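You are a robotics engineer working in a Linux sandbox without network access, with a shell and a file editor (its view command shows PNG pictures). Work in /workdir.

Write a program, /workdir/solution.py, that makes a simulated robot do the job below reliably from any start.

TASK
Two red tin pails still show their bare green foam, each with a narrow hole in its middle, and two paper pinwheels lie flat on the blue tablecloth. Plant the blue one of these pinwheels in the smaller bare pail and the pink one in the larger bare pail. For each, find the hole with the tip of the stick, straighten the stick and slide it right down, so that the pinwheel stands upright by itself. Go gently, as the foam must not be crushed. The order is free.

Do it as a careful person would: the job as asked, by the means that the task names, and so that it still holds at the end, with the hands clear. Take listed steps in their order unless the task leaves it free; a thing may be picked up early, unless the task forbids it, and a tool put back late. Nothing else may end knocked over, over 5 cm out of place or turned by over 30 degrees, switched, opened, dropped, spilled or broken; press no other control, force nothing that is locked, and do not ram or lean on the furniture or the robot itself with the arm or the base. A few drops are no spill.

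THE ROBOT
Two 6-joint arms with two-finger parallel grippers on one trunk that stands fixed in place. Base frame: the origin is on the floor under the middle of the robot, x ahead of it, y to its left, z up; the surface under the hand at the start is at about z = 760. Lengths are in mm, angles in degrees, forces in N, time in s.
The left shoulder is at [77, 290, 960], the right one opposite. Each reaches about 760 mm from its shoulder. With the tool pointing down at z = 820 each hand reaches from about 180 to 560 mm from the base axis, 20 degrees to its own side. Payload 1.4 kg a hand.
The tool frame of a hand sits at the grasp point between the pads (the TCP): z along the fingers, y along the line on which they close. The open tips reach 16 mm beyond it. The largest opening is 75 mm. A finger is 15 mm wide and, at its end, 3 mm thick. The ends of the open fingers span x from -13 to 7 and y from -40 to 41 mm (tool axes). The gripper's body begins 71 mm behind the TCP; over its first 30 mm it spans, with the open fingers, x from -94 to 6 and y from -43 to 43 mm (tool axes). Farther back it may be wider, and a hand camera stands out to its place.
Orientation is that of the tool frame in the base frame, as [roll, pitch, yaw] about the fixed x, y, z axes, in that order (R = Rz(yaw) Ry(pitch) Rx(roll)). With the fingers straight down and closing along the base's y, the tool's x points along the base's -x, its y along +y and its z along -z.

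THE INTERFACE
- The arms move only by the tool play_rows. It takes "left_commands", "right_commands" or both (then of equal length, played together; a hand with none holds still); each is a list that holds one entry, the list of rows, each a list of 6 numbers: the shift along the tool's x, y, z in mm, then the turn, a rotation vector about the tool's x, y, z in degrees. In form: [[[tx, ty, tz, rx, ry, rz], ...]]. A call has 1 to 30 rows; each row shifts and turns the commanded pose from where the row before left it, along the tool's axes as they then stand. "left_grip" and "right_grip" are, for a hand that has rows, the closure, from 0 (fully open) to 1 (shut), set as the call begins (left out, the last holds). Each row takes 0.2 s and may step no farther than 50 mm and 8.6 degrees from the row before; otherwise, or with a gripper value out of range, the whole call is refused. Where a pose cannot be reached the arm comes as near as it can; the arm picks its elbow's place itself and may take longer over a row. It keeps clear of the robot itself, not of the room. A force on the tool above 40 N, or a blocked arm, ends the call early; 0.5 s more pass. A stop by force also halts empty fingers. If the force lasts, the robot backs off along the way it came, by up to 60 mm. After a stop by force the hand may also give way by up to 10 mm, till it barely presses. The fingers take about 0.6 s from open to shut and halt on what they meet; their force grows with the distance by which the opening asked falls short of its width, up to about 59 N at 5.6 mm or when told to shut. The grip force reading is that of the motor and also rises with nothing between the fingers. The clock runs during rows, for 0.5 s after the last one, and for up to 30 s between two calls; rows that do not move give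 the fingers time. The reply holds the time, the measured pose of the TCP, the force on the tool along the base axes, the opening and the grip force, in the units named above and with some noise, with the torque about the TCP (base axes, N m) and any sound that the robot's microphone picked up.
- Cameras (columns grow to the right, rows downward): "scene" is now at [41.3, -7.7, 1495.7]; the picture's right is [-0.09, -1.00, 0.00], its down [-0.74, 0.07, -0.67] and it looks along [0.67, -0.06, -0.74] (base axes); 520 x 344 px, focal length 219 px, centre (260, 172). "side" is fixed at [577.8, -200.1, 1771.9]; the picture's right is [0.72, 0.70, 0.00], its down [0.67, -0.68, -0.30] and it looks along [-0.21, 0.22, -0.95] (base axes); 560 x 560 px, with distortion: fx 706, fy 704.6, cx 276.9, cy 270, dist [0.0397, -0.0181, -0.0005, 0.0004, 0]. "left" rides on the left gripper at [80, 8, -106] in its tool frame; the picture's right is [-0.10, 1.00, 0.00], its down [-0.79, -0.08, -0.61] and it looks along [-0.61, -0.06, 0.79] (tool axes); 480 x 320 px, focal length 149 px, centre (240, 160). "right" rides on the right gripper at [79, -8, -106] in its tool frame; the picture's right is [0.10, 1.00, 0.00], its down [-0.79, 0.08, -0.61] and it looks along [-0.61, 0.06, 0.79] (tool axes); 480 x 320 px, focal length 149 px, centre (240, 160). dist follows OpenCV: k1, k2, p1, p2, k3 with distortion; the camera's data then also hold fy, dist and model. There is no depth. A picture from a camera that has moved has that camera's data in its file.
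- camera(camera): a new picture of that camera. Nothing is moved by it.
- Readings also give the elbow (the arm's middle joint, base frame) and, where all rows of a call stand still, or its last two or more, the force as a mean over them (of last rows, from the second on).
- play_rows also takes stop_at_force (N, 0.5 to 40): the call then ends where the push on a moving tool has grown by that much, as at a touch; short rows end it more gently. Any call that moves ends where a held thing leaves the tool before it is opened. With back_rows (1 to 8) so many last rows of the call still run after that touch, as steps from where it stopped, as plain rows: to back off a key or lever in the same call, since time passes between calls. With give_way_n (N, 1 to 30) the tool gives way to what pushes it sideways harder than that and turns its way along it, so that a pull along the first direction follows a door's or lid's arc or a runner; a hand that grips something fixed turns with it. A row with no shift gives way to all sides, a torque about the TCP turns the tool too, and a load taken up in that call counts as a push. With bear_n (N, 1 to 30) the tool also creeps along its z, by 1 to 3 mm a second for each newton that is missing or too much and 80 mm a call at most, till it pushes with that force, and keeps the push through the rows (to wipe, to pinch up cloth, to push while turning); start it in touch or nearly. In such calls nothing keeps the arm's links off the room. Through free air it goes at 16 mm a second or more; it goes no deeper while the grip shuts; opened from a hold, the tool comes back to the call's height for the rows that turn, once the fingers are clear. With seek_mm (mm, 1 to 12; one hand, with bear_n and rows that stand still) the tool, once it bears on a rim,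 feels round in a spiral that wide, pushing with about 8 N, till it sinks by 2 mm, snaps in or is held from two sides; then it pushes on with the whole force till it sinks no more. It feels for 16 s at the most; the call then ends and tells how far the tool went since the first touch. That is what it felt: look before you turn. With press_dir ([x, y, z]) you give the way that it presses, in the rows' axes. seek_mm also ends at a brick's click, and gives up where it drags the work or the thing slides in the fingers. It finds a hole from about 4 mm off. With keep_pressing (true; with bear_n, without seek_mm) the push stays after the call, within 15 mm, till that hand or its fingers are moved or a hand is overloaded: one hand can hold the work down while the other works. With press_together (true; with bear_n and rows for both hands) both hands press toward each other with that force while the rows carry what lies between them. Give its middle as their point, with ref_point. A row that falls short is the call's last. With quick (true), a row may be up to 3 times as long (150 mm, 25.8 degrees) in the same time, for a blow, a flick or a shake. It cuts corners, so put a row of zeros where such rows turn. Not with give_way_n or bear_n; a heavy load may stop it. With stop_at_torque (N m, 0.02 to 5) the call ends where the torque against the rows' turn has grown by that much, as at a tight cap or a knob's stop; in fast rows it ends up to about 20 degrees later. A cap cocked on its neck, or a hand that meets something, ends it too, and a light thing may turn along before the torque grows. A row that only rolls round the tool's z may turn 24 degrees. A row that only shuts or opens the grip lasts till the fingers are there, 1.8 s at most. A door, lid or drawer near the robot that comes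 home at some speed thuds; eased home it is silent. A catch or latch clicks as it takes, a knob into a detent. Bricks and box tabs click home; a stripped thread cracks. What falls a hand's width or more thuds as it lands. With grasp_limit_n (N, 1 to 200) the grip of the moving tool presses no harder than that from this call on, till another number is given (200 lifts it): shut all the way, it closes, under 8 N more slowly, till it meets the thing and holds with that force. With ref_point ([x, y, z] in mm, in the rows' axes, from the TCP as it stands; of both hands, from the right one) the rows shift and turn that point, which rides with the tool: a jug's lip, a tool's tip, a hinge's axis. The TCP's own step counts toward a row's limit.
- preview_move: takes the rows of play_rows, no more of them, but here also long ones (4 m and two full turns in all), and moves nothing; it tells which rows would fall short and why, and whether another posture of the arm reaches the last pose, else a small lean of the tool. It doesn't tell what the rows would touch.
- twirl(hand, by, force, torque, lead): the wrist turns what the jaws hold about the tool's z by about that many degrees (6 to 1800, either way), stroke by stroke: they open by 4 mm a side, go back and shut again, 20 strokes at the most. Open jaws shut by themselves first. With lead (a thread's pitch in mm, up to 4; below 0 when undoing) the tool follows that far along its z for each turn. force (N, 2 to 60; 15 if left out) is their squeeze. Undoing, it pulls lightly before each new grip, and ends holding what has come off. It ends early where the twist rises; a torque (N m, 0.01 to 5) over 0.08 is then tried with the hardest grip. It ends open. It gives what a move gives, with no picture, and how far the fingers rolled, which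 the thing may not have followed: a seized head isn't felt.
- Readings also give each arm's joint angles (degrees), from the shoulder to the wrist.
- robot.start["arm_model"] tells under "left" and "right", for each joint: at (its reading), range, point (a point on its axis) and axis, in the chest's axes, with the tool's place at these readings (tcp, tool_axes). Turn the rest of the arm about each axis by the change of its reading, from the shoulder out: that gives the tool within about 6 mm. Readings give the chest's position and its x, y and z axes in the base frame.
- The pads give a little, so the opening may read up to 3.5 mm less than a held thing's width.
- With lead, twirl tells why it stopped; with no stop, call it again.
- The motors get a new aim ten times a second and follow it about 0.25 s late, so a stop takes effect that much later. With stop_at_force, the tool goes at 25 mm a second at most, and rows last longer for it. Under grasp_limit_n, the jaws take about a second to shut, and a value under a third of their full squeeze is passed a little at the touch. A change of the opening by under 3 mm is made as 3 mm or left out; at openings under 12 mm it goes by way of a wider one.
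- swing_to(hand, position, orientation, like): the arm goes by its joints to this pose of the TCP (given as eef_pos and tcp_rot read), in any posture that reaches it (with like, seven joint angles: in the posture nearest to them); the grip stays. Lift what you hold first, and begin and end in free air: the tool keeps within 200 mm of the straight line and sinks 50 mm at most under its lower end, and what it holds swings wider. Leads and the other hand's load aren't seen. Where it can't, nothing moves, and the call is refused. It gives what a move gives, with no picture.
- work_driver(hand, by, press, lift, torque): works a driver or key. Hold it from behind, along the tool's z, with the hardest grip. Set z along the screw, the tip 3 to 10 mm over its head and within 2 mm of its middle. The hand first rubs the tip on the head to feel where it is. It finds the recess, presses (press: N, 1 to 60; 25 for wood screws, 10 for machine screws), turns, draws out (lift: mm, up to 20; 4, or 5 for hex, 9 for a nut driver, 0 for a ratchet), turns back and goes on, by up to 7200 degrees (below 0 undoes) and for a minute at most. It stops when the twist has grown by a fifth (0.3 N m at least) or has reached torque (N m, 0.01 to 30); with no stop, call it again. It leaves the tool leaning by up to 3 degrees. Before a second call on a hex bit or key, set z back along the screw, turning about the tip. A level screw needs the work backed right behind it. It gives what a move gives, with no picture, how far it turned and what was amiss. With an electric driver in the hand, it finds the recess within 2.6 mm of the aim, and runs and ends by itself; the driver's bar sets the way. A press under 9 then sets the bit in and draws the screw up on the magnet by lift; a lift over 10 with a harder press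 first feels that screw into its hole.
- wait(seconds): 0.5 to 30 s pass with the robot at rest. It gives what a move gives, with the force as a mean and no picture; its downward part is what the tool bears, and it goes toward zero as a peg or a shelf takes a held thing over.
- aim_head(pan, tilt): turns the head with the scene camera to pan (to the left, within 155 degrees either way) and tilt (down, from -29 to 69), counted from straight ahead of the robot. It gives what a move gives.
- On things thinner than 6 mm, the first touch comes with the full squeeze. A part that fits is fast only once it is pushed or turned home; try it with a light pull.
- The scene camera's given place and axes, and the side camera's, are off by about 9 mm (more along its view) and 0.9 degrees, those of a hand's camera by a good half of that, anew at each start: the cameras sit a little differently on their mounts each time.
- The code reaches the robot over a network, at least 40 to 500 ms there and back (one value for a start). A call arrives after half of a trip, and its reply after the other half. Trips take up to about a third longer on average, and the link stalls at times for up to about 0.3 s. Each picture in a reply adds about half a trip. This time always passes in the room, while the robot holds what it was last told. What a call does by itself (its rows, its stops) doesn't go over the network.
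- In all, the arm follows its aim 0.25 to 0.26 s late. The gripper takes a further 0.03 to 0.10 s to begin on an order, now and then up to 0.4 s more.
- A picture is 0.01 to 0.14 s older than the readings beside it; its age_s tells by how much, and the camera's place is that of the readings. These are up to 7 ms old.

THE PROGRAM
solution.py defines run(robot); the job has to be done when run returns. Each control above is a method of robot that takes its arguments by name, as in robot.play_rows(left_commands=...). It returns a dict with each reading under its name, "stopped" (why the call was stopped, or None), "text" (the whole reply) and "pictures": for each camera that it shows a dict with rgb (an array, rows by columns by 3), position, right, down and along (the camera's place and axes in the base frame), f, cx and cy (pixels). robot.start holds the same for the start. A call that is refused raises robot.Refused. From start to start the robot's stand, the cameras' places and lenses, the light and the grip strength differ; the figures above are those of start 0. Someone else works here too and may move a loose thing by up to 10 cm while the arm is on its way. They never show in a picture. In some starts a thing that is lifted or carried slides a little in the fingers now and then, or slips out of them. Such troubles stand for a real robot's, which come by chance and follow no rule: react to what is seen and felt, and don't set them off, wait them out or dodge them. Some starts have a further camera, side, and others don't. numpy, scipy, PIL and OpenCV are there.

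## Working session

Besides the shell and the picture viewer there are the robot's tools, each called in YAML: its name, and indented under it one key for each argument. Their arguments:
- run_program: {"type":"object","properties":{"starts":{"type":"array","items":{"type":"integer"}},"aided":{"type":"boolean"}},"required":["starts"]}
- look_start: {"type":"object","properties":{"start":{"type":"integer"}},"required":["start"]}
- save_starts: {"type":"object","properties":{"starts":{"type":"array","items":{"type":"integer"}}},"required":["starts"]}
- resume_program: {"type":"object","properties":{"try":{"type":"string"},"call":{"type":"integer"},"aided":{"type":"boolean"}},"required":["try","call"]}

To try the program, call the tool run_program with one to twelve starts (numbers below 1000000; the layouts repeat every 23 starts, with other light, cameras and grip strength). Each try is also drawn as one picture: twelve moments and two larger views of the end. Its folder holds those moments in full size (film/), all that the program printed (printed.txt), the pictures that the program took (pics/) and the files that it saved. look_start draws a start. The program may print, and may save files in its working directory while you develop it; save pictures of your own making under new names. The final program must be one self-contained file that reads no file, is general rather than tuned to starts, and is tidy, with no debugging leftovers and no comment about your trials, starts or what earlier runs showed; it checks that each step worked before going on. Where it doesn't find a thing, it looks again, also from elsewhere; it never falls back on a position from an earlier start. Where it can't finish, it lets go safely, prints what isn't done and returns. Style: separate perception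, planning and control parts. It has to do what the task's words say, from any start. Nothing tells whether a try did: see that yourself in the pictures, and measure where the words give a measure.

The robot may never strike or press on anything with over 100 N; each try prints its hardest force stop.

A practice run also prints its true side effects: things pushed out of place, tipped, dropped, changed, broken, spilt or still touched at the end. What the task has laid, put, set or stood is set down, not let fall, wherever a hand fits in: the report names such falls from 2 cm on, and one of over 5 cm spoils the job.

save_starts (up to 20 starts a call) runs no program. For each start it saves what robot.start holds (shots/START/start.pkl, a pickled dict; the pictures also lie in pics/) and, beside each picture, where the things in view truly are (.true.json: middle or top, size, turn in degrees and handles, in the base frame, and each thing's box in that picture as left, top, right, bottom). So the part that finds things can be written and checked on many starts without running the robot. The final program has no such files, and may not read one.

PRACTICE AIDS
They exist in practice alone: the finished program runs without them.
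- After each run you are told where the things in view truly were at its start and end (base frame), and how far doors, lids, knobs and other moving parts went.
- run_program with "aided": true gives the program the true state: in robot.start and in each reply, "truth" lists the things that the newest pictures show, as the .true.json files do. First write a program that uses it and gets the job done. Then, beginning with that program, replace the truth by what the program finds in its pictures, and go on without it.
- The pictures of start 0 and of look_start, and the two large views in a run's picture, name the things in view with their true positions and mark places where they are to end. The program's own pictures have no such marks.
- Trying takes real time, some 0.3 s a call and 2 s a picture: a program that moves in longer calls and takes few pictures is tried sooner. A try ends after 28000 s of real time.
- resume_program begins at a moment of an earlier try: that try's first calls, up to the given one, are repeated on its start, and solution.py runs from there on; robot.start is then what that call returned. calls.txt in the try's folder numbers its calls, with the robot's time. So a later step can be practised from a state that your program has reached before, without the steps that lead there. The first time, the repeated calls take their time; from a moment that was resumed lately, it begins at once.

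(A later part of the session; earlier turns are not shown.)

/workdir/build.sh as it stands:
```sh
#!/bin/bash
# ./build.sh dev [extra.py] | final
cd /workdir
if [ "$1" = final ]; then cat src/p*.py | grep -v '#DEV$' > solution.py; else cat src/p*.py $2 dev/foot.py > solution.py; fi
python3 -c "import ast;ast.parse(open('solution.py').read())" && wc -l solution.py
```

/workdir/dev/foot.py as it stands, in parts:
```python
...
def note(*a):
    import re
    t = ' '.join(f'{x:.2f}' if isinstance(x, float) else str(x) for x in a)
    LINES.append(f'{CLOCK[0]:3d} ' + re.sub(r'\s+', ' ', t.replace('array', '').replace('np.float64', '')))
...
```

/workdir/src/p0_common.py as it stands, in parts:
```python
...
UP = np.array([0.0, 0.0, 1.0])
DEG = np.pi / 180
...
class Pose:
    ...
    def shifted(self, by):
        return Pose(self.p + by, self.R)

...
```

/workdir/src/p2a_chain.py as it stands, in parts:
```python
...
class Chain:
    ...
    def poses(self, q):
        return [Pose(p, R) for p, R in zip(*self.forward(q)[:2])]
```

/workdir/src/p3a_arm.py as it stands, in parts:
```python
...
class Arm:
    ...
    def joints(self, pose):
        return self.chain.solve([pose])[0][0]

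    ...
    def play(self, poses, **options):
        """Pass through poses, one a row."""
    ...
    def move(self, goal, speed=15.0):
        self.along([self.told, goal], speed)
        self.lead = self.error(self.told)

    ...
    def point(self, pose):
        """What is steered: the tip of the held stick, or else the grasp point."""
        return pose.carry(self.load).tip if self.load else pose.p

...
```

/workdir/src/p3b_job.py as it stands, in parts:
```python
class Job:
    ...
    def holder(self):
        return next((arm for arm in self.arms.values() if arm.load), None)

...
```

```bash
cd /workdir && cat > dev/x1.py <<'E'

REPLAY=('016_start0',51)
def experiment(job):
    h = job.holder()
    h.move(h.told.shifted(45*UP), speed=4)
    q = h.joints(h.told)
    def go(dq, kick, tag=''):
        nonlocal q
        before = h.q; pb = h.point(h.pose)
        q = q + dq * DEG
        h.play(h.chain.poses(np.array([q + k * np.eye(6)[1] * DEG for k in kick])))
        note(tag, 'lag', (q-h.q)/DEG, 'mv', (h.q-before)/DEG, 'tip', h.point(h.pose)-pb)
    K = (-.6, 0, -.6, 0)
    for k in range(5): go(np.eye(6)[1]*.5, (0,), tag='j2')
    for k in range(3): go(np.zeros(6), K, tag='0')
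    for j, s, n in ((3, .1, 10), (3, -.1, 10), (4, .1, 7), (4, -.1, 7)):
        for k in range(n): go(np.eye(6)[j]*s, K, tag=f'j{j+1}{s:+}')
    for k in range(4): go(np.eye(6)[1]*.5, (0,), tag='j2')
    for j, s, n in ((3, .1, 8), (3, -.1, 8)):
        for k in range(n): go(np.eye(6)[j]*s, (-.6,0), tag=f'j{j+1}{s:+}s')
    for k in range(5): go(np.eye(6)[1]*.2, (-.6,0), tag='j2k')
E
./build.sh dev dev/x1.py; cat > dev/lagtab.py <<'E'
import sys,re
for l in sys.stdin:
    if ' lag ' not in l: continue
    v=[float(x) for x in re.findall(r'-?\d+\.\d*',l.split('lag')[1])]
    print(l.split('lag')[0][4:].ljust(8),' '.join(f'{x:5.2f}' for x in v[:6]),'|',' '.join(f'{x:5.2f}' if abs(x)>0.095 else '    .' for x in v[6:12]),'|',' '.join(f'{x:4.1f}' for x in v[12:]))
E
```

```text
1375 solution.py
```

resume_program:
  try: "016_start0"
  call: 51

```text
start 0: the program ran to its end; ended at 222 s after 68 calls; force stops 0; side effects: pinwheel c is still touched; picture: runs/019_start0/film.png
truly, at the start (base frame, mm): small blue pinwheel middle [382.0, -240.0, 793.0], turned 5.0 degrees; small right foam hole top [550.0, -175.0, 785.0], turned -90.0 degrees; medium pink pinwheel middle [435.0, 251.0, 797.0], turned -172.0 degrees; floral foam block middle [530.0, 90.0, 818.0], turned -88.0 degrees; medium tin pail middle [530.0, 90.0, 831.0], turned -90.0 degrees; right small pinwheel vanes middle [393.0, -372.0, 790.0], turned to 7.3 degrees (shut 0.0, open 360.0); floral foam block middle [550.0, -175.0, 810.0], turned -90.0 degrees; small tin pail middle [550.0, -175.0, 823.0], turned -90.0 degrees; left medium pail handle middle [578.0, 90.0, 828.0], turned to -0.0 degrees (shut 0.0, open 276.0); left medium pinwheel vanes middle [415.0, 392.0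, 793.0], turned to 9.2 degrees (shut 0.0, open 360.0); right small pail handle middle [591.0, -175.0, 827.0], turned to -0.0 degrees (shut 0.0, open 266.0)
truly, at the end (base frame, mm): small blue pinwheel middle [382.0, -240.0, 793.0], turned 5.0 degrees; small right foam hole top [550.0, -175.0, 785.0], turned -90.0 degrees; medium pink pinwheel middle [538.0, 91.0, 1049.0], turned 50.0 degrees; floral foam block middle [530.0, 90.0, 818.0], turned -88.0 degrees; left medium pail handle middle [578.0, 90.0, 828.0], turned to -0.0 degrees (shut 0.0, open 276.0); medium tin pail middle [530.0, 90.0, 831.0], turned -90.0 degrees; left medium pinwheel vanes middle [573.0, 69.0, 1185.0], turned to 7.7 degrees (shut 0.0, open 360.0); floral foam block middle [550.0, -175.0, 810.0], turned -90.0 degrees; small tin pail middle [550.0, -175.0, 823.0], turned -90.0 degrees; right small pail handle middle [591.0, -175.0, 827.0], turned to -0.0 degrees (shut 0.0, open 266.0); striped menu card middle [694.0, 356.0, 802.0], turned -55.0 degrees; right small pinwheel vanes middle [393.0, -372.0, 790.0], turned to 7.3 degrees (shut 0.0, open 360.0); marshmallow pop middle [923.0, 16.0, 868.0], turned -91.0 degrees; marshmallow pop middle [923.0, -8.0, 873.0], turned -90.0 degrees; marshmallow pop middle [923.0, -31.0, 874.0], turned -90.0 degrees; marshmallow pop middle [923.0, -53.0, 868.0], turned -89.0 degrees
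truly, parts that move: right small pinwheel vanes turns from 0 (shut) to 360 (open) degrees: 7.3 at the start, 7.3 to 7.3 on the way, 7.3 at the end; left medium pail handle turns from 0 (shut) to 276 (open) degrees: -0 at the start, -0 to -0 on the way, -0 at the end; left medium pinwheel vanes turns from 0 (shut) to 360 (open) degrees: 9.2 at the start, 7.7 to 9.2 on the way, 7.7 at the end; right small pail handle turns from 0 (shut) to 266 (open) degrees: -0 at the start, -0 to -0 on the way, -0 at the end
```

```bash
cd /workdir && cat runs/019_start0/notes.txt | python3 dev/lagtab.py
```

```text
j2        0.16 -0.10 -0.38 -0.19 -0.00  0.32 |     .     . -0.36  0.40  0.11     . | -0.2 -0.3  1.1
j2        0.15  0.28 -0.12 -0.51  0.06  0.33 |     .  0.11 -0.26  0.33     .     . | -0.4 -0.2  0.1
j2        0.20  0.68 -0.29 -0.17 -0.05  0.22 |     .  0.11  0.17 -0.35  0.12  0.11 |  0.9  0.5 -1.3
j2        0.16  0.71 -0.28 -0.17  0.02  0.24 |     .  0.47     .     .     .     . | -0.5 -0.6 -3.8
j2        0.18  0.51 -0.22 -0.26  0.11  0.31 |     .  0.70     .     .     .     . | -0.5  0.2 -5.7
0         0.18  0.43 -0.11 -0.42  0.09  0.28 |     .     . -0.11  0.16     .     . | -0.2  0.1 -0.3
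0         0.15  0.45 -0.13 -0.29  0.08  0.28 |     .     .     . -0.13     .     . |  0.5 -0.3  0.4
0         0.23  0.41 -0.06 -0.35  0.14  0.34 |     .     .     .     .     .     . |  0.3  0.5  0.0
j4+0.1    0.09  0.38  0.03 -0.24  0.02  0.28 |  0.14     .     .     .  0.12     . |  0.1 -0.9  0.3
j4+0.1    0.23  0.36  0.05 -0.45  0.09  0.39 | -0.15     .     .  0.31     . -0.11 | -0.7  1.5 -0.8
j4+0.1    0.19  0.38 -0.00 -0.42  0.04  0.33 |     .     .     .     .     .     . | -0.8 -0.1 -0.4
j4+0.1    0.28  0.37  0.05 -0.53  0.10  0.33 |     .     .     .  0.22     .     . | -0.5  0.7 -0.2
j4+0.1    0.20  0.39  0.03 -0.56  0.09  0.37 |     .     .     .  0.13     .     . | -0.9 -0.4 -0.3
j4+0.1    0.19  0.41  0.04 -0.43 -0.01  0.33 |     .     .     .     .  0.10     . |  0.3  0.1  0.2
j4+0.1    0.23  0.42 -0.05 -0.40  0.02  0.29 |     .     .     .     .     .     . | -0.7  0.4 -0.7
j4+0.1    0.14  0.36  0.18 -0.48  0.02  0.34 |     .     . -0.23  0.18     .     . |  0.1 -0.8  0.7
j4+0.1    0.10  0.36  0.14 -0.43 -0.03  0.28 |     .     .     .     .     .     . | -0.7 -0.1 -0.5
j4+0.1    0.12  0.27  0.32 -0.49  0.09  0.29 |     .     . -0.18  0.16 -0.12     . | -0.0 -0.2  0.2
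j4-0.1    0.18  0.32  0.27 -0.44  0.06  0.33 |     .     .     . -0.15     .     . |  0.8  0.5  0.4
j4-0.1    0.21  0.22  0.48 -0.56  0.10  0.38 |     .     . -0.21     .     .     . |  1.1 -0.1  0.7
j4-0.1    0.20  0.22  0.49 -0.78  0.09  0.30 |     .     .     .  0.13     .     . | -0.7 -0.0 -0.3
j4-0.1    0.12  0.29  0.31 -0.32  0.00  0.24 |     .     .  0.18 -0.56     .     . |  1.5 -0.8  0.7
j4-0.1    0.20  0.17  0.37 -0.63  0.02  0.29 |     .  0.12     .  0.21     .     . | -0.4  0.8 -1.2
j4-0.1    0.18  0.17  0.38 -0.61  0.01  0.30 |     .     .     . -0.12     .     . |  0.6 -0.3  0.4
j4-0.1    0.18  0.09  0.51 -0.76  0.00  0.35 |     .     . -0.13     .     .     . |  0.5  0.1  0.1
j4-0.1    0.17  0.13  0.45 -0.42 -0.02  0.29 |     .     .     . -0.44     .     . |  1.7 -0.5  1.0
j4-0.1    0.09  0.05  0.51 -0.64 -0.03  0.33 |     .     .     .  0.12     .     . | -0.5 -0.5 -0.5
j4-0.1    0.16  0.09  0.46 -0.57 -0.04  0.33 |     .     .     . -0.16     .     . |  0.7  0.5  0.3
j5+0.1    0.24  0.11  0.39 -0.64  0.02  0.28 |     .     .     .     .     .     . | -0.4  0.8 -0.5
j5+0.1    0.27  0.10  0.39 -0.53  0.16  0.33 |     .     .     . -0.11     .     . |  0.7  0.1  0.3
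j5+0.1    0.18  0.08  0.23 -0.30  0.20  0.27 |     .     .  0.17 -0.23     .     . | -0.1 -0.6 -0.8
j5+0.1    0.25  0.05  0.37 -0.51  0.23  0.31 |     .     . -0.15  0.21     .     . |  0.2  0.8  0.1
j5+0.1    0.20  0.05  0.18 -0.17  0.31  0.30 |     .     .  0.20 -0.34     .     . |  0.5 -0.5 -0.5
j5+0.1    0.19  0.04  0.02 -0.39 -0.10  0.21 |     .     .  0.15  0.22  0.51     . | -1.0  1.9 -2.1
j5+0.1    0.16  0.12 -0.05 -0.26  0.01  0.17 |     .     .     . -0.13     .     . |  0.1 -0.4  0.5
j5-0.1    0.14  0.08 -0.03 -0.23 -0.11  0.15 |     .     .     .     .     .     . |  0.1 -0.2 -0.1
j5-0.1    0.15  0.07  0.04 -0.26 -0.28  0.08 |     .     .     .     .     .     . |  0.3  0.2  0.3
j5-0.1    0.07  0.06  0.22 -0.22 -0.26  0.27 |     .     . -0.18     . -0.12 -0.19 |  0.9 -1.1  1.3
j5-0.1    0.12  0.09  0.12 -0.18 -0.30  0.22 |     .     .  0.10     .     .     . | -0.3  0.2 -0.3
j5-0.1    0.11  0.08  0.16 -0.40 -0.33  0.22 |     .     .     .  0.21     .     . | -0.9 -0.1 -0.2
j5-0.1    0.15  0.06  0.28 -0.26 -0.35  0.26 |     .     . -0.12 -0.13     .     . |  1.2 -0.1  1.0
j5-0.1    0.11  0.08  0.19 -0.47 -0.21  0.20 |     .     .     .  0.20 -0.24     . | -2.1 -0.9 -0.7
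j2        0.24  0.36  0.13 -0.37 -0.11  0.23 | -0.13  0.22     . -0.10 -0.10     . |  0.3  0.8 -2.0
j2        0.16  0.45  0.20 -0.42 -0.16  0.21 |     .  0.41     .     .     .     . | -0.4 -0.5 -3.1
j2        0.12  0.52  0.12 -0.06 -0.11  0.19 |     .  0.43     . -0.36     .     . |  0.6 -0.7 -3.3
j2        0.12  0.49  0.21 -0.22 -0.22  0.18 |     .  0.53     .  0.16  0.11     . | -0.6  0.6 -4.3
j4+0.1s   0.13  0.39  0.16 -0.15 -0.14  0.24 |     .  0.10     .     .     .     . | -0.4  0.1 -1.2
j4+0.1s   0.10  0.28  0.35 -0.40 -0.13  0.27 |     .  0.11 -0.19  0.35     .     . | -0.8 -0.1 -0.5
j4+0.1s   0.15  0.23  0.37 -0.42 -0.11  0.28 |     .     .     .  0.12     .     . | -0.4  0.4 -0.5
j4+0.1s   0.17  0.26  0.28 -0.27 -0.08  0.24 |     .     .     .     .     .     . | -0.3  0.0 -0.2
j4+0.1s   0.18  0.27  0.14 -0.28 -0.11  0.23 |     .     .  0.14  0.11     .     . | -1.1  0.5 -1.2
j4+0.1s   0.12  0.32  0.07 -0.12 -0.15  0.18 |     .     .     .     .     .     . | -0.3 -0.4  0.0
j4+0.1s   0.15  0.29  0.10 -0.21 -0.07  0.25 |     .     .     .  0.19     .     . | -0.7  0.2 -0.4
j4+0.1s   0.17  0.19  0.33 -0.31 -0.17  0.24 |     .  0.10 -0.22  0.20  0.10     . |  0.4  0.4  0.1
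j4-0.1s   0.03  0.27  0.16 -0.25 -0.29  0.18 |  0.14     .  0.17 -0.16  0.12     . | -0.4 -0.8 -0.2
j4-0.1s   0.03  0.25  0.19 -0.36 -0.29  0.18 |     .     .     .     .     .     . |  0.1  0.0  0.0
j4-0.1s   0.05  0.25  0.17 -0.33 -0.25  0.18 |     .     .     . -0.13     .     . |  0.5 -0.1  0.2
j4-0.1s   0.03  0.21  0.29 -0.50 -0.29  0.27 |     .     . -0.13     .     .     . |  0.5  0.0  0.3
j4-0.1s   0.05  0.23  0.18 -0.42 -0.24  0.22 |     .     .  0.11 -0.19     .     . |  0.2 -0.1 -0.0
j4-0.1s   0.05  0.16  0.24 -0.50 -0.24  0.22 |     .     .     .     .     .     . |  0.3 -0.1 -0.2
j4-0.1s   0.06  0.07  0.40 -0.51 -0.29  0.19 |     .     . -0.16     .     .     . |  1.2 -0.0  0.5
j4-0.1s   0.15  0.12  0.36 -0.49 -0.29  0.21 |     .     .     . -0.12     .     . |  0.8  0.7  0.4
j2k       0.11  0.30  0.36 -0.26 -0.21  0.28 |     .     .     . -0.23     .     . |  0.8 -0.8  0.5
j2k       0.10  0.33  0.39 -0.30 -0.34  0.22 |     .  0.17     .     .  0.13     . | -0.1  0.4 -1.5
j2k       0.14  0.36  0.45 -0.39 -0.25  0.30 |     .  0.16     .     .     .     . | -0.1  0.1 -1.1
j2k       0.14  0.52  0.11  0.16 -0.30  0.21 |     .     .  0.34 -0.55     .     . |  0.7 -0.1 -1.4
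j2k       0.16  0.26  0.29 -0.09 -0.27  0.20 |     .  0.46 -0.18  0.25     .     . | -0.8  0.2 -3.2
```

```bash
cd /workdir && ls && ls dev src runs && wc -l src/* && cat build.sh && cat src/p0_common.py src/p3a_arm.py
```

```text
build.sh
dev
pics
runs
shots
solution.py
src
start0
dev:
a1.py
base.py
e2.py
e3.py
e4.py
foot.py
kin.py
lagtab.py
lib.py
logs.py
m.png
m2.png
mont.py
pics.py
sink.py
summ.py
t1.py
t10.py
t11.py
t12.py
t2.py
t3.py
t4.py
t5.py
t6.py
t7.py
t8.py
t9.py
view.py
x1.py

runs:
003_start0
004_start0
005_start0
006_start0
007_start0
008_start0
009_start1
009_start2
009_start3
009_start4
009_start5
009_start6
010_start3
011_start3
012_start3
013_start3
014_start3
015_start3
016_start0
016_start1
016_start2
016_start3
017_start0
018_start0
019_start0

src:
p0_common.py
p1_perception.py
p2a_chain.py
p2b_planning.py
p3a_arm.py
p3b_job.py
  148 src/p0_common.py
  440 src/p1_perception.py
   73 src/p2a_chain.py
  267 src/p2b_planning.py
  138 src/p3a_arm.py
  223 src/p3b_job.py
 1289 total
#!/bin/bash
# ./build.sh dev [extra.py] | final
cd /workdir
if [ "$1" = final ]; then cat src/p*.py | grep -v '#DEV$' > solution.py; else cat src/p*.py $2 dev/foot.py > solution.py; fi
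python3 -c "import ast;ast.parse(open('solution.py').read())" && wc -l solution.py
"""Plant two paper pinwheels in the foam of two tin pails.

For each pinwheel: find it with the head camera, pick it up by the stick, carry it upright to its
pail, steer the tip into the hole while the cameras of both hands watch, slide it down and let go.
The arms' readings are only roughly true, so all fine work is measured against the foam itself.

Parts: shared geometry, perception, planning, control.  Lengths are in mm, angles in radians.
"""
from dataclasses import dataclass
from itertools import product

import cv2
import numpy as np
from scipy import ndimage
from scipy.optimize import least_squares
from scipy.spatial.distance import cdist
from scipy.spatial.transform import Rotation

# ======================================================================================
# Shared geometry and the sizes of the things
# ======================================================================================

UP = np.array([0.0, 0.0, 1.0])
DEG = np.pi / 180
TABLE = 760.0           # height of the tablecloth
WORK_RADIUS = 950.0     # about the base, beyond which nothing is looked for
STICK_RADIUS = 4.0
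HOLE_RADIUS = 4.5
HUB_INSET = 15.0        # from the stick's top end to the hub
VANE_OFFSET = 26.0      # from the stick's axis to the middle of the vanes
LYING_SLOPE = 10.2 * DEG  # of the stick of a pinwheel that lies on its vanes


@dataclass(frozen=True)
class PailKind:
    name: str
    foam_radius: float
    foam_height: float
    rim_radius: float
    rim_height: float
    foot_radius: float
    hole_depth: float


@dataclass(frozen=True)
class PinwheelKind:
    name: str
    length: float
    vane_radius: float
    pail: PailKind


SMALL = PailKind("smaller pail", 66.0, 95.0, 81.0, 126.0, 58.0, 70.0)
LARGE = PailKind("larger pail", 89.5, 112.0, 107.0, 143.0, 76.0, 87.0)
PINK = PinwheelKind("pink pinwheel", 310.0, 130.0, LARGE)
BLUE = PinwheelKind("blue pinwheel", 290.0, 115.0, SMALL)


@dataclass
class Stick:
    """A pinwheel's pose: its tip, the way from the tip to the hub, and the way the vanes face."""
    kind: PinwheelKind
    tip: np.ndarray
    axis: np.ndarray
    facing: np.ndarray

    def at(self, along):
        return self.tip + np.multiply.outer(along, self.axis)

    def moved(self, shift, turn=np.eye(3)):
        return Stick(self.kind, turn @ self.tip + shift, turn @ self.axis, turn @ self.facing)


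@dataclass
class Pose:
    p: np.ndarray
    R: np.ndarray

    def shifted(self, by):
        return Pose(self.p + by, self.R)

    def turned(self, rotvec, about):
        turn = rotation(rotvec)
        return Pose(about + turn @ (self.p - about), turn @ self.R)

    def carry(self, stick):
        """A stick given in this pose's axes, in the outer ones."""
        return stick.moved(self.p, self.R)

    def inverse(self):
        return Pose(-self.p @ self.R, self.R.T)

    def error_to(self, other):
        return np.r_[other.p - self.p, rotvec_of(other.R @ self.R.T)]

    def plus(self, twist):
        return Pose(self.p + twist[:3], rotation(twist[3:]) @ self.R)


def norm(v):
    return np.linalg.norm(v, axis=-1)


def dot(a, b):
    return np.sum(a * b, axis=-1)


def unit(v):
    v = np.asarray(v, float)
    return v / np.maximum(norm(v), 1e-12)[..., None]


def across(v, axis):
    """The part of v at right angles to a unit axis."""
    return v - dot(v, axis)[..., None] * axis


def heading(azimuth):
    return np.stack([np.cos(azimuth), np.sin(azimuth), np.zeros_like(azimuth)], axis=-1)


def rotation(rotvec):
    return Rotation.from_rotvec(rotvec).as_matrix()


def rotvec_of(R):
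    return Rotation.from_matrix(R).as_rotvec()


def apply(R, v):
    return np.einsum("...ij,...j->...i", R, v)


def frame(z, x):
    """Axes with the given z, and x as near to the given one as can be."""
    z = unit(z)
    x = unit(across(np.asarray(x, float), z))
    return np.stack([x, np.cross(z, x), z], axis=-1)


def angle_about(axis, a, b):
    return np.arctan2(dot(axis, np.cross(a, b)), dot(a, b) - dot(a, axis) * dot(b, axis))


def angle_between(a, b):
    return np.arccos(np.clip(dot(unit(a), unit(b)), -1, 1))


# ======================================================================================
# Control
# ======================================================================================

LEAD_LIMIT = np.array([10, 10, 25, 3 * DEG, 3 * DEG, 3 * DEG])


class Trouble(Exception):
    """A step didn't work out."""


class Arm:
    """One arm: its readings, the pose it was last told, and moves that allow for its friction."""

    def __init__(self, robot, side):
        self.robot, self.side, self.chain = robot, side, Chain(robot.start, side)
        self.read(robot.start)
        self.told = self.pose
        self.load = None        # the held pinwheel, in the tool's axes
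        self.lead = np.zeros(6)  # by how much the arm must be told to go beyond its aim

    def read(self, reply):
        turn = Rotation.from_euler("xyz", reply[f"{self.side}_tcp_rot"], degrees=True)
        self.pose = Pose(np.array(reply[f"{self.side}_eef_pos"], float), turn.as_matrix())
        self.q = self.joints(self.pose)
        self.gap = reply[f"{self.side}_opening"]
        self.force = np.array(reply[f"{self.side}_force"])  #DEV

    def joints(self, pose):
        return self.chain.solve([pose])[0][0]

    def balls(self):
        return arm_balls(self.chain, self.q, self.gap, self.load)[0]

    def look(self):
        return View.of(self.robot.camera(camera=self.side)["pictures"][self.side])

    def look_in_hand(self):
        """A picture, placed in the tool's axes."""
        return self.look().placed(self.chain.lens, self.chain.lens_axes)

    def tool_of(self, view):
        """The tool's pose in the frame in which a view of its camera is placed."""
        R = view.R @ self.chain.lens_axes.T
        return Pose(view.p - R @ self.chain.lens, R)

    def play(self, poses, **options):
        """Pass through poses, one a row."""
        for first in range(0, len(poses), 30):
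            rows, told = [], self.told
            for pose in poses[first:first + 30]:
                step = np.r_[(pose.p - told.p) @ told.R, rotvec_of(told.R.T @ pose.R) / DEG]
                rows.append(step.tolist())
                told = pose
            reply = self.robot.play_rows(**{f"{self.side}_commands": [rows]}, **options)
            self.read(reply)
            self.told = told
            if reply["stopped"]:
                self.told = self.pose
                raise Trouble(f"the {self.side} arm was stopped: {reply['stopped']}")

    def grip(self, gap, **options):
        """Open or shut the fingers, and give them time."""
        self.play([self.told] * 5, **{f"{self.side}_grip": 1 - gap / 75.0}, **options)

    def along(self, path, speed):
        """Follow a finely drawn path at about so many mm a row, easing in and out."""
        steps = np.array([a.error_to(b) for a, b in zip(path, path[1:])])
        rows = np.r_[0, np.maximum(norm(steps[:, :3]), 250 * norm(steps[:, 3:])).cumsum()] / speed
        count = int(np.ceil(1.3 * rows[-1] + 1e-6))
        time = np.arange(1, count + 1) / count
        marks = np.interp(time - 0.11 * np.sin(2 * np.pi * time), rows / max(rows[-1], 1e-9),
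                          np.arange(len(path)))
        index = np.minimum(marks.astype(int), len(steps) - 1)
        self.play([path[i].plus(steps[i] * (mark - i)) for i, mark in zip(index, marks)])

    def move(self, goal, speed=15.0):
        self.along([self.told, goal], speed)
        self.lead = self.error(self.told)

    def follow(self, route, speed=20.0):
        """Go by the joints through rows of joint angles."""
        knots = [self.joints(self.told), *route]
        q = np.vstack([np.linspace(a, b, 20)[1:] for a, b in zip(knots, knots[1:])])
        self.along([self.told, *self.chain.poses(q)], speed)
        self.lead = self.error(self.told)

    def point(self, pose):
        """What is steered: the tip of the held stick, or else the grasp point."""
        return pose.carry(self.load).tip if self.load else pose.p

    def error(self, goal):
        return np.r_[self.point(goal) - self.point(self.pose), self.pose.error_to(goal)[3:]]

    def steer(self, goal, speed, gain):
        """Go toward a pose, and take a share of what is still missing into the lead."""
        told = goal.turned(self.lead[3:], self.point(goal)).shifted(self.lead[:3])
        self.along([self.told, told], speed)
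        error = self.error(goal)
        self.lead = np.clip(self.lead + gain * error, -LEAD_LIMIT, LEAD_LIMIT)
        note('steer', self.side, self.point(self.pose), error[:3], error[3:] / DEG, self.lead[:3], self.force)  #DEV
        return error

    def settle(self, goal, within, speed=8.0):
        """Steer until the steered point is within some mm of its place."""
        for _ in range(8):
            if norm(self.steer(goal, speed, gain=0.7)[:3]) < within:
                break

    def steps_to(self, goal, step):
        start, way = self.pose, self.error(goal)
        count = int(np.ceil(max(norm(way[:3]), 150 * norm(way[3:])) / step))
        return [start.turned(way[3:] * k / count, self.point(start)).shifted(way[:3] * k / count)
                for k in range(1, count + 1)]

    def glide(self, goal, within):
        """Creep to a pose, then hold on till the steered point is within some mm of it sideways."""
        gain = np.array([0.5, 0.5, 0.3, 0.2, 0.2, 0.2])
        for pose in self.steps_to(goal, 2.0):
            self.steer(pose, 2.0, gain)
        for _ in range(10):
            error = self.error(goal)
            if norm(error[:2]) < within and abs(error[2]) < 2:
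                break
            self.steer(goal, 2.0, gain * [1.4, 1.4, abs(error[2]) > 1.5, 0, 0, 0])

    def feel(self, goal, step, give):
        """Go down to a pose in short steps; False if the hand is held up by more than give."""
        for pose in self.steps_to(goal, step):
            height = self.point(self.pose)[2]
            error = self.steer(pose, step / 1.5, np.array([0.4, 0.4, 0, 0.1, 0.1, 0.1]))
            if height - self.point(self.pose)[2] > 0.6 * step:
                self.lead[2] += 0.25 * error[2]
            elif -error[2] > give:
                return False
        return True
```

```bash
cd /workdir && cat src/p3b_job.py
```

```text
class Job:
    def __init__(self, robot):
        self.robot = robot
        self.arms = {side: Arm(robot, side) for side in ("left", "right")}
        self.table = Table()

    def other(self, arm):
        return self.arms["left" if arm.side == "right" else "right"]

    def holder(self):
        return next((arm for arm in self.arms.values() if arm.load), None)

    def to_do(self):
        return [kind for kind in (PINK, BLUE) if kind not in self.table.planted]

    # ------------------------------------------------------------------------ getting about

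    def travel(self, arm, q):
        route = plan_route(arm.chain, self.table, arm.q, q, arm.gap, arm.load,
                           [self.other(arm).balls()])
        if route is None:
            raise Trouble(f"the {arm.side} arm has no clear way")
        arm.follow(route)

    def park(self, arm):
        pose = rest_pose(arm.chain)
        if norm(arm.told.p - pose.p) > 20:
            self.travel(arm, arm.joints(pose))

    def survey(self, kinds):
        """Find the pails and the loose pinwheels with the head."""
        mouths, lying = {}, {}
        for pan, tilt in ((0, 55), (20, 62), (-20, 62), (0, 42), (45, 55), (-45, 55)):
            self.robot.aim_head(pan=pan, tilt=tilt)
            view = View.of(self.robot.camera(camera="scene")["pictures"]["scene"])
            mouths = {**survey_pails(view), **mouths}
            lying = {**survey_pinwheels(view), **lying}
            if all(kind in lying and kind.pail in mouths for kind in kinds):
                break
        self.table.mouths.update(mouths)
        self.table.lying = {kind: lying[kind] for kind in kinds if kind in lying}
        if mouths and np.isinf(self.table.display):
            self.table.display = max(mouth[0] for mouth in mouths.values()) + 120
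        note('survey', {k.name: m for k, m in mouths.items()}, {k.name: (s.tip, s.axis) for k, s in lying.items()})  #DEV

    # ------------------------------------------------------------------------ picking up

    def find_stick(self, arm, expected, doubt):
        view = arm.look()
        trace = trace_stick(view, expected, 130, doubt)
        if trace is None or not trace.tip_seen or trace.cover < 0.4:
            raise Trouble(f"the {expected.kind.name} isn't where it was")
        seen = stick_at_rest(view, expected.kind, trace.ends)
        note('stick', seen.tip - expected.tip, trace.cover)  #DEV
        if norm(seen.at(GRIP_AT) - expected.at(GRIP_AT)) > doubt:
            raise Trouble(f"the {expected.kind.name} has moved")
        return seen

    def pick(self, kind):
        lying = self.table.lying[kind]
        grasp = plan_grasp({side: arm.chain for side, arm in self.arms.items()}, self.table, lying)
        if grasp is None:
            raise Trouble(f"there is no room to take the {kind.name}")
        arm = self.arms[grasp.side]
        note('grasp', grasp)  #DEV
        arm.grip(APPROACH_GAP)
        self.travel(arm, arm.joints(grasp.pose(lying, 170).shifted(-35 * lying.axis)))
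        stick = lying
        for back, doubt in ((75, 50), (35, 25), (16, 15)):
            stick = self.find_stick(arm, stick, doubt)
            arm.settle(grasp.pose(stick, back), within=2.5)
        if not arm.feel(grasp.pose(stick, -7), step=3.5, give=3):
            arm.settle(arm.pose.shifted(3.5 * UP), within=1.2, speed=3)
        arm.grip(0)
        note('shut', arm.gap, arm.pose.inverse().carry(stick).at(GRIP_AT))  #DEV
        load = stick_in_hand(arm.look_in_hand(), grasp.pose(stick).inverse().carry(stick), 2 * DEG)
        if load is None or not 3 < arm.gap < 10:
            arm.grip(APPROACH_GAP)
            raise Trouble(f"the fingers missed the {kind.name}")
        arm.load = load
        note('LOAD', held(arm))  #DEV
        del self.table.lying[kind]
        planned = grasp.pose(lying)
        for pose in plan_lift(arm.chain, self.table, planned, arm.load):
            arm.move(Pose(pose.p - planned.p + stick.at(GRIP_AT), arm.told.R), speed=8)
            self.check_load(arm)
        return arm

    def check_load(self, arm):
        if arm.gap < 3:
            raise Trouble(f"the {arm.load.kind.name} has left the fingers")
        load = stick_in_hand(arm.look_in_hand(), arm.load, 12 * DEG)
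        if load is None: note('TROUBLE load not seen')  #DEV
        arm.load = load or arm.load
        note('LOAD', held(arm))  #DEV

    # ------------------------------------------------------------------------ planting

    def find_foam(self, arm, pail):
        foam = locate_foam(arm.look(), pail, self.table.mouths[pail])
        if foam is None:
            raise Trouble(f"the {arm.side} hand doesn't see the {pail.name}")
        return foam

    def sight(self, holder, watched=True, tip_free=True, doubt=12):
        """The held stick relative to the mouth of its hole."""
        pail = holder.load.kind.pail
        foam = self.find_foam(holder, pail)
        own = foam.local_view()
        tool = holder.tool_of(own)
        stick = tool.carry(holder.load)
        if watched:
            other = self.find_foam(self.other(holder), pail)
            views = [own, other.local_view()]
            shown = stick if tip_free else stick.moved(-stick.tip[2] * stick.axis)
            length = min(80, (tool.p - shown.tip) @ stick.axis - 15)
            traces = [trace_stick(view, shown, length, doubt) for view in views]
            if None in traces:
                raise Trouble("the stick is out of sight")
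            guess = stick  #DEV
            stick = crossing(views, traces, stick, tip_free)
            holder.load = tool.inverse().carry(stick)
            note('two', stick.tip - guess.tip, foam.hole_seen, other.hole_seen, [round(t.cover, 2) for t in traces], [t.tip_seen for t in traces], other.mouth, held(holder))  #DEV
        note('sight', stick.tip, stick.axis[:2] / DEG, truth(stick.kind))  #DEV
        return stick

    def aim(self, holder, stick, tip):
        """The pose that stands the stick upright with its tip at a place relative to the mouth."""
        pivot = holder.point(holder.pose)
        return holder.pose.turned(np.cross(stick.axis, UP), pivot).shifted(tip - stick.tip)

    def bring(self, holder):
        kind, watcher, table = holder.load.kind, self.other(holder), self.table
        plan = plan_planting(holder.chain, watcher.chain, table, holder.load)
        if plan is None:
            raise Trouble(f"there is no room at the {kind.pail.name}")
        self.travel(holder, holder.joints(stage_pose(holder.load, table.mouths[kind.pail], plan.yaw, STAGES[0])))
        self.check_load(holder)
        foam = self.find_foam(holder, kind.pail)
        note('foam', foam.mouth - table.mouths[kind.pail], plan.yaw / DEG, plan.watch / DEG, holder.q / DEG)  #DEV
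        table.mouths[kind.pail][:2] = foam.mouth[:2]
        plan = plan_planting(holder.chain, watcher.chain, table, holder.load, [plan.yaw])
        if plan is None:
            raise Trouble(f"there is no room at the {kind.pail.name}")
        watcher.grip(0)
        self.travel(watcher, plan.watch)
        for watched, (short, above) in enumerate(STAGES[1:]):
            stick = self.sight(holder, watched, doubt=30)
            holder.settle(self.aim(holder, stick, above * UP - short * heading(plan.yaw)), 4)

    def find_hole(self, holder):
        """Put the tip into the mouth; tells how deep it is in."""
        stick = self.sight(holder)
        for attempt in range(8):
            for above in (14, 7, 4, 4, 4)[min(attempt, 1):]:
                holder.glide(self.aim(holder, stick, above * UP), within=0.4 + 0.05 * above)
                stick = self.sight(holder)
                if norm(stick.tip[:2]) > 30:
                    raise Trouble(f"the {stick.kind.pail.name} has moved")
                if above == 4 and norm(stick.tip[:2]) < 1.0 and stick.axis[2] > np.cos(1.5 * DEG):
                    break
            mouth = self.aim(holder, stick, np.zeros(3))
            holder.feel(mouth.shifted(-9 * UP), step=1.5, give=4)
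            depth = holder.error(mouth)[2]
            note('ENTER', attempt, holder.error(mouth)[:3], holder.force, truth(stick.kind))  #DEV
            if depth > 4:
                return depth
            holder.settle(mouth.shifted(12 * UP), within=3, speed=4)
            stick = self.sight(holder)
        raise Trouble("the tip doesn't find the hole")

    def slide_down(self, holder, depth):
        kind = holder.load.kind
        mouth = holder.point(holder.pose) + depth * UP
        tool = upright_pose(holder.load, np.zeros(3), 0.0)
        reach = min(kind.pail.hole_depth, room_below(holder.chain, tool, kind.pail))
        holder.feel(holder.pose.shifted((depth - reach) * UP), step=4, give=5)
        depth = mouth[2] - holder.point(holder.pose)[2]
        self.other(holder).look(); note('SLIDE', reach, depth, holder.force, truth(kind))  #DEV
        if depth < kind.pail.hole_depth - 17:
            raise Trouble(f"the {kind.name} doesn't go right down")

    def release(self, holder):
        stick = holder.pose.carry(holder.load)
        holder.grip(26)
        holder.load = None
        holder.move(clear_of_stick(holder.told), speed=8)
        self.table.planted[stick.kind] = Stick(stick.kind, stick.tip, UP, unit(across(stick.facing, UP)))
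        holder.look(); self.other(holder).look(); note('DONE', stick.kind.name, truth(stick.kind))  #DEV

    def back_off(self):
        for arm in self.arms.values():
            if arm.load and arm.gap < 3:
                arm.load = None
            rise = TABLE + 260 - arm.told.p[2]
            if rise > 20:
                way = UP if arm.load or arm.told.R[2, 2] > -0.7 else -arm.told.R[:, 2]
                arm.move(arm.told.shifted(min(rise, 130) * way), speed=8)

    def work(self):
        for _ in range(7):
            try:
                holder = self.holder()
                for arm in self.arms.values():
                    if arm is not holder:
                        self.park(arm)
                if not self.to_do():
                    return
                self.survey([kind for kind in self.to_do() if not (holder and holder.load.kind is kind)])
                if not holder:
                    if not self.table.lying:
                        raise Trouble("no pinwheel is in sight")
                    holder = self.pick(next(iter(self.table.lying)))
                self.bring(holder)
                self.slide_down(holder, self.find_hole(holder))
                self.release(holder)
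            except Trouble as trouble:
                note('TROUBLE', trouble)  #DEV
                self.back_off()


def run(robot):
    Job(robot).work()
```

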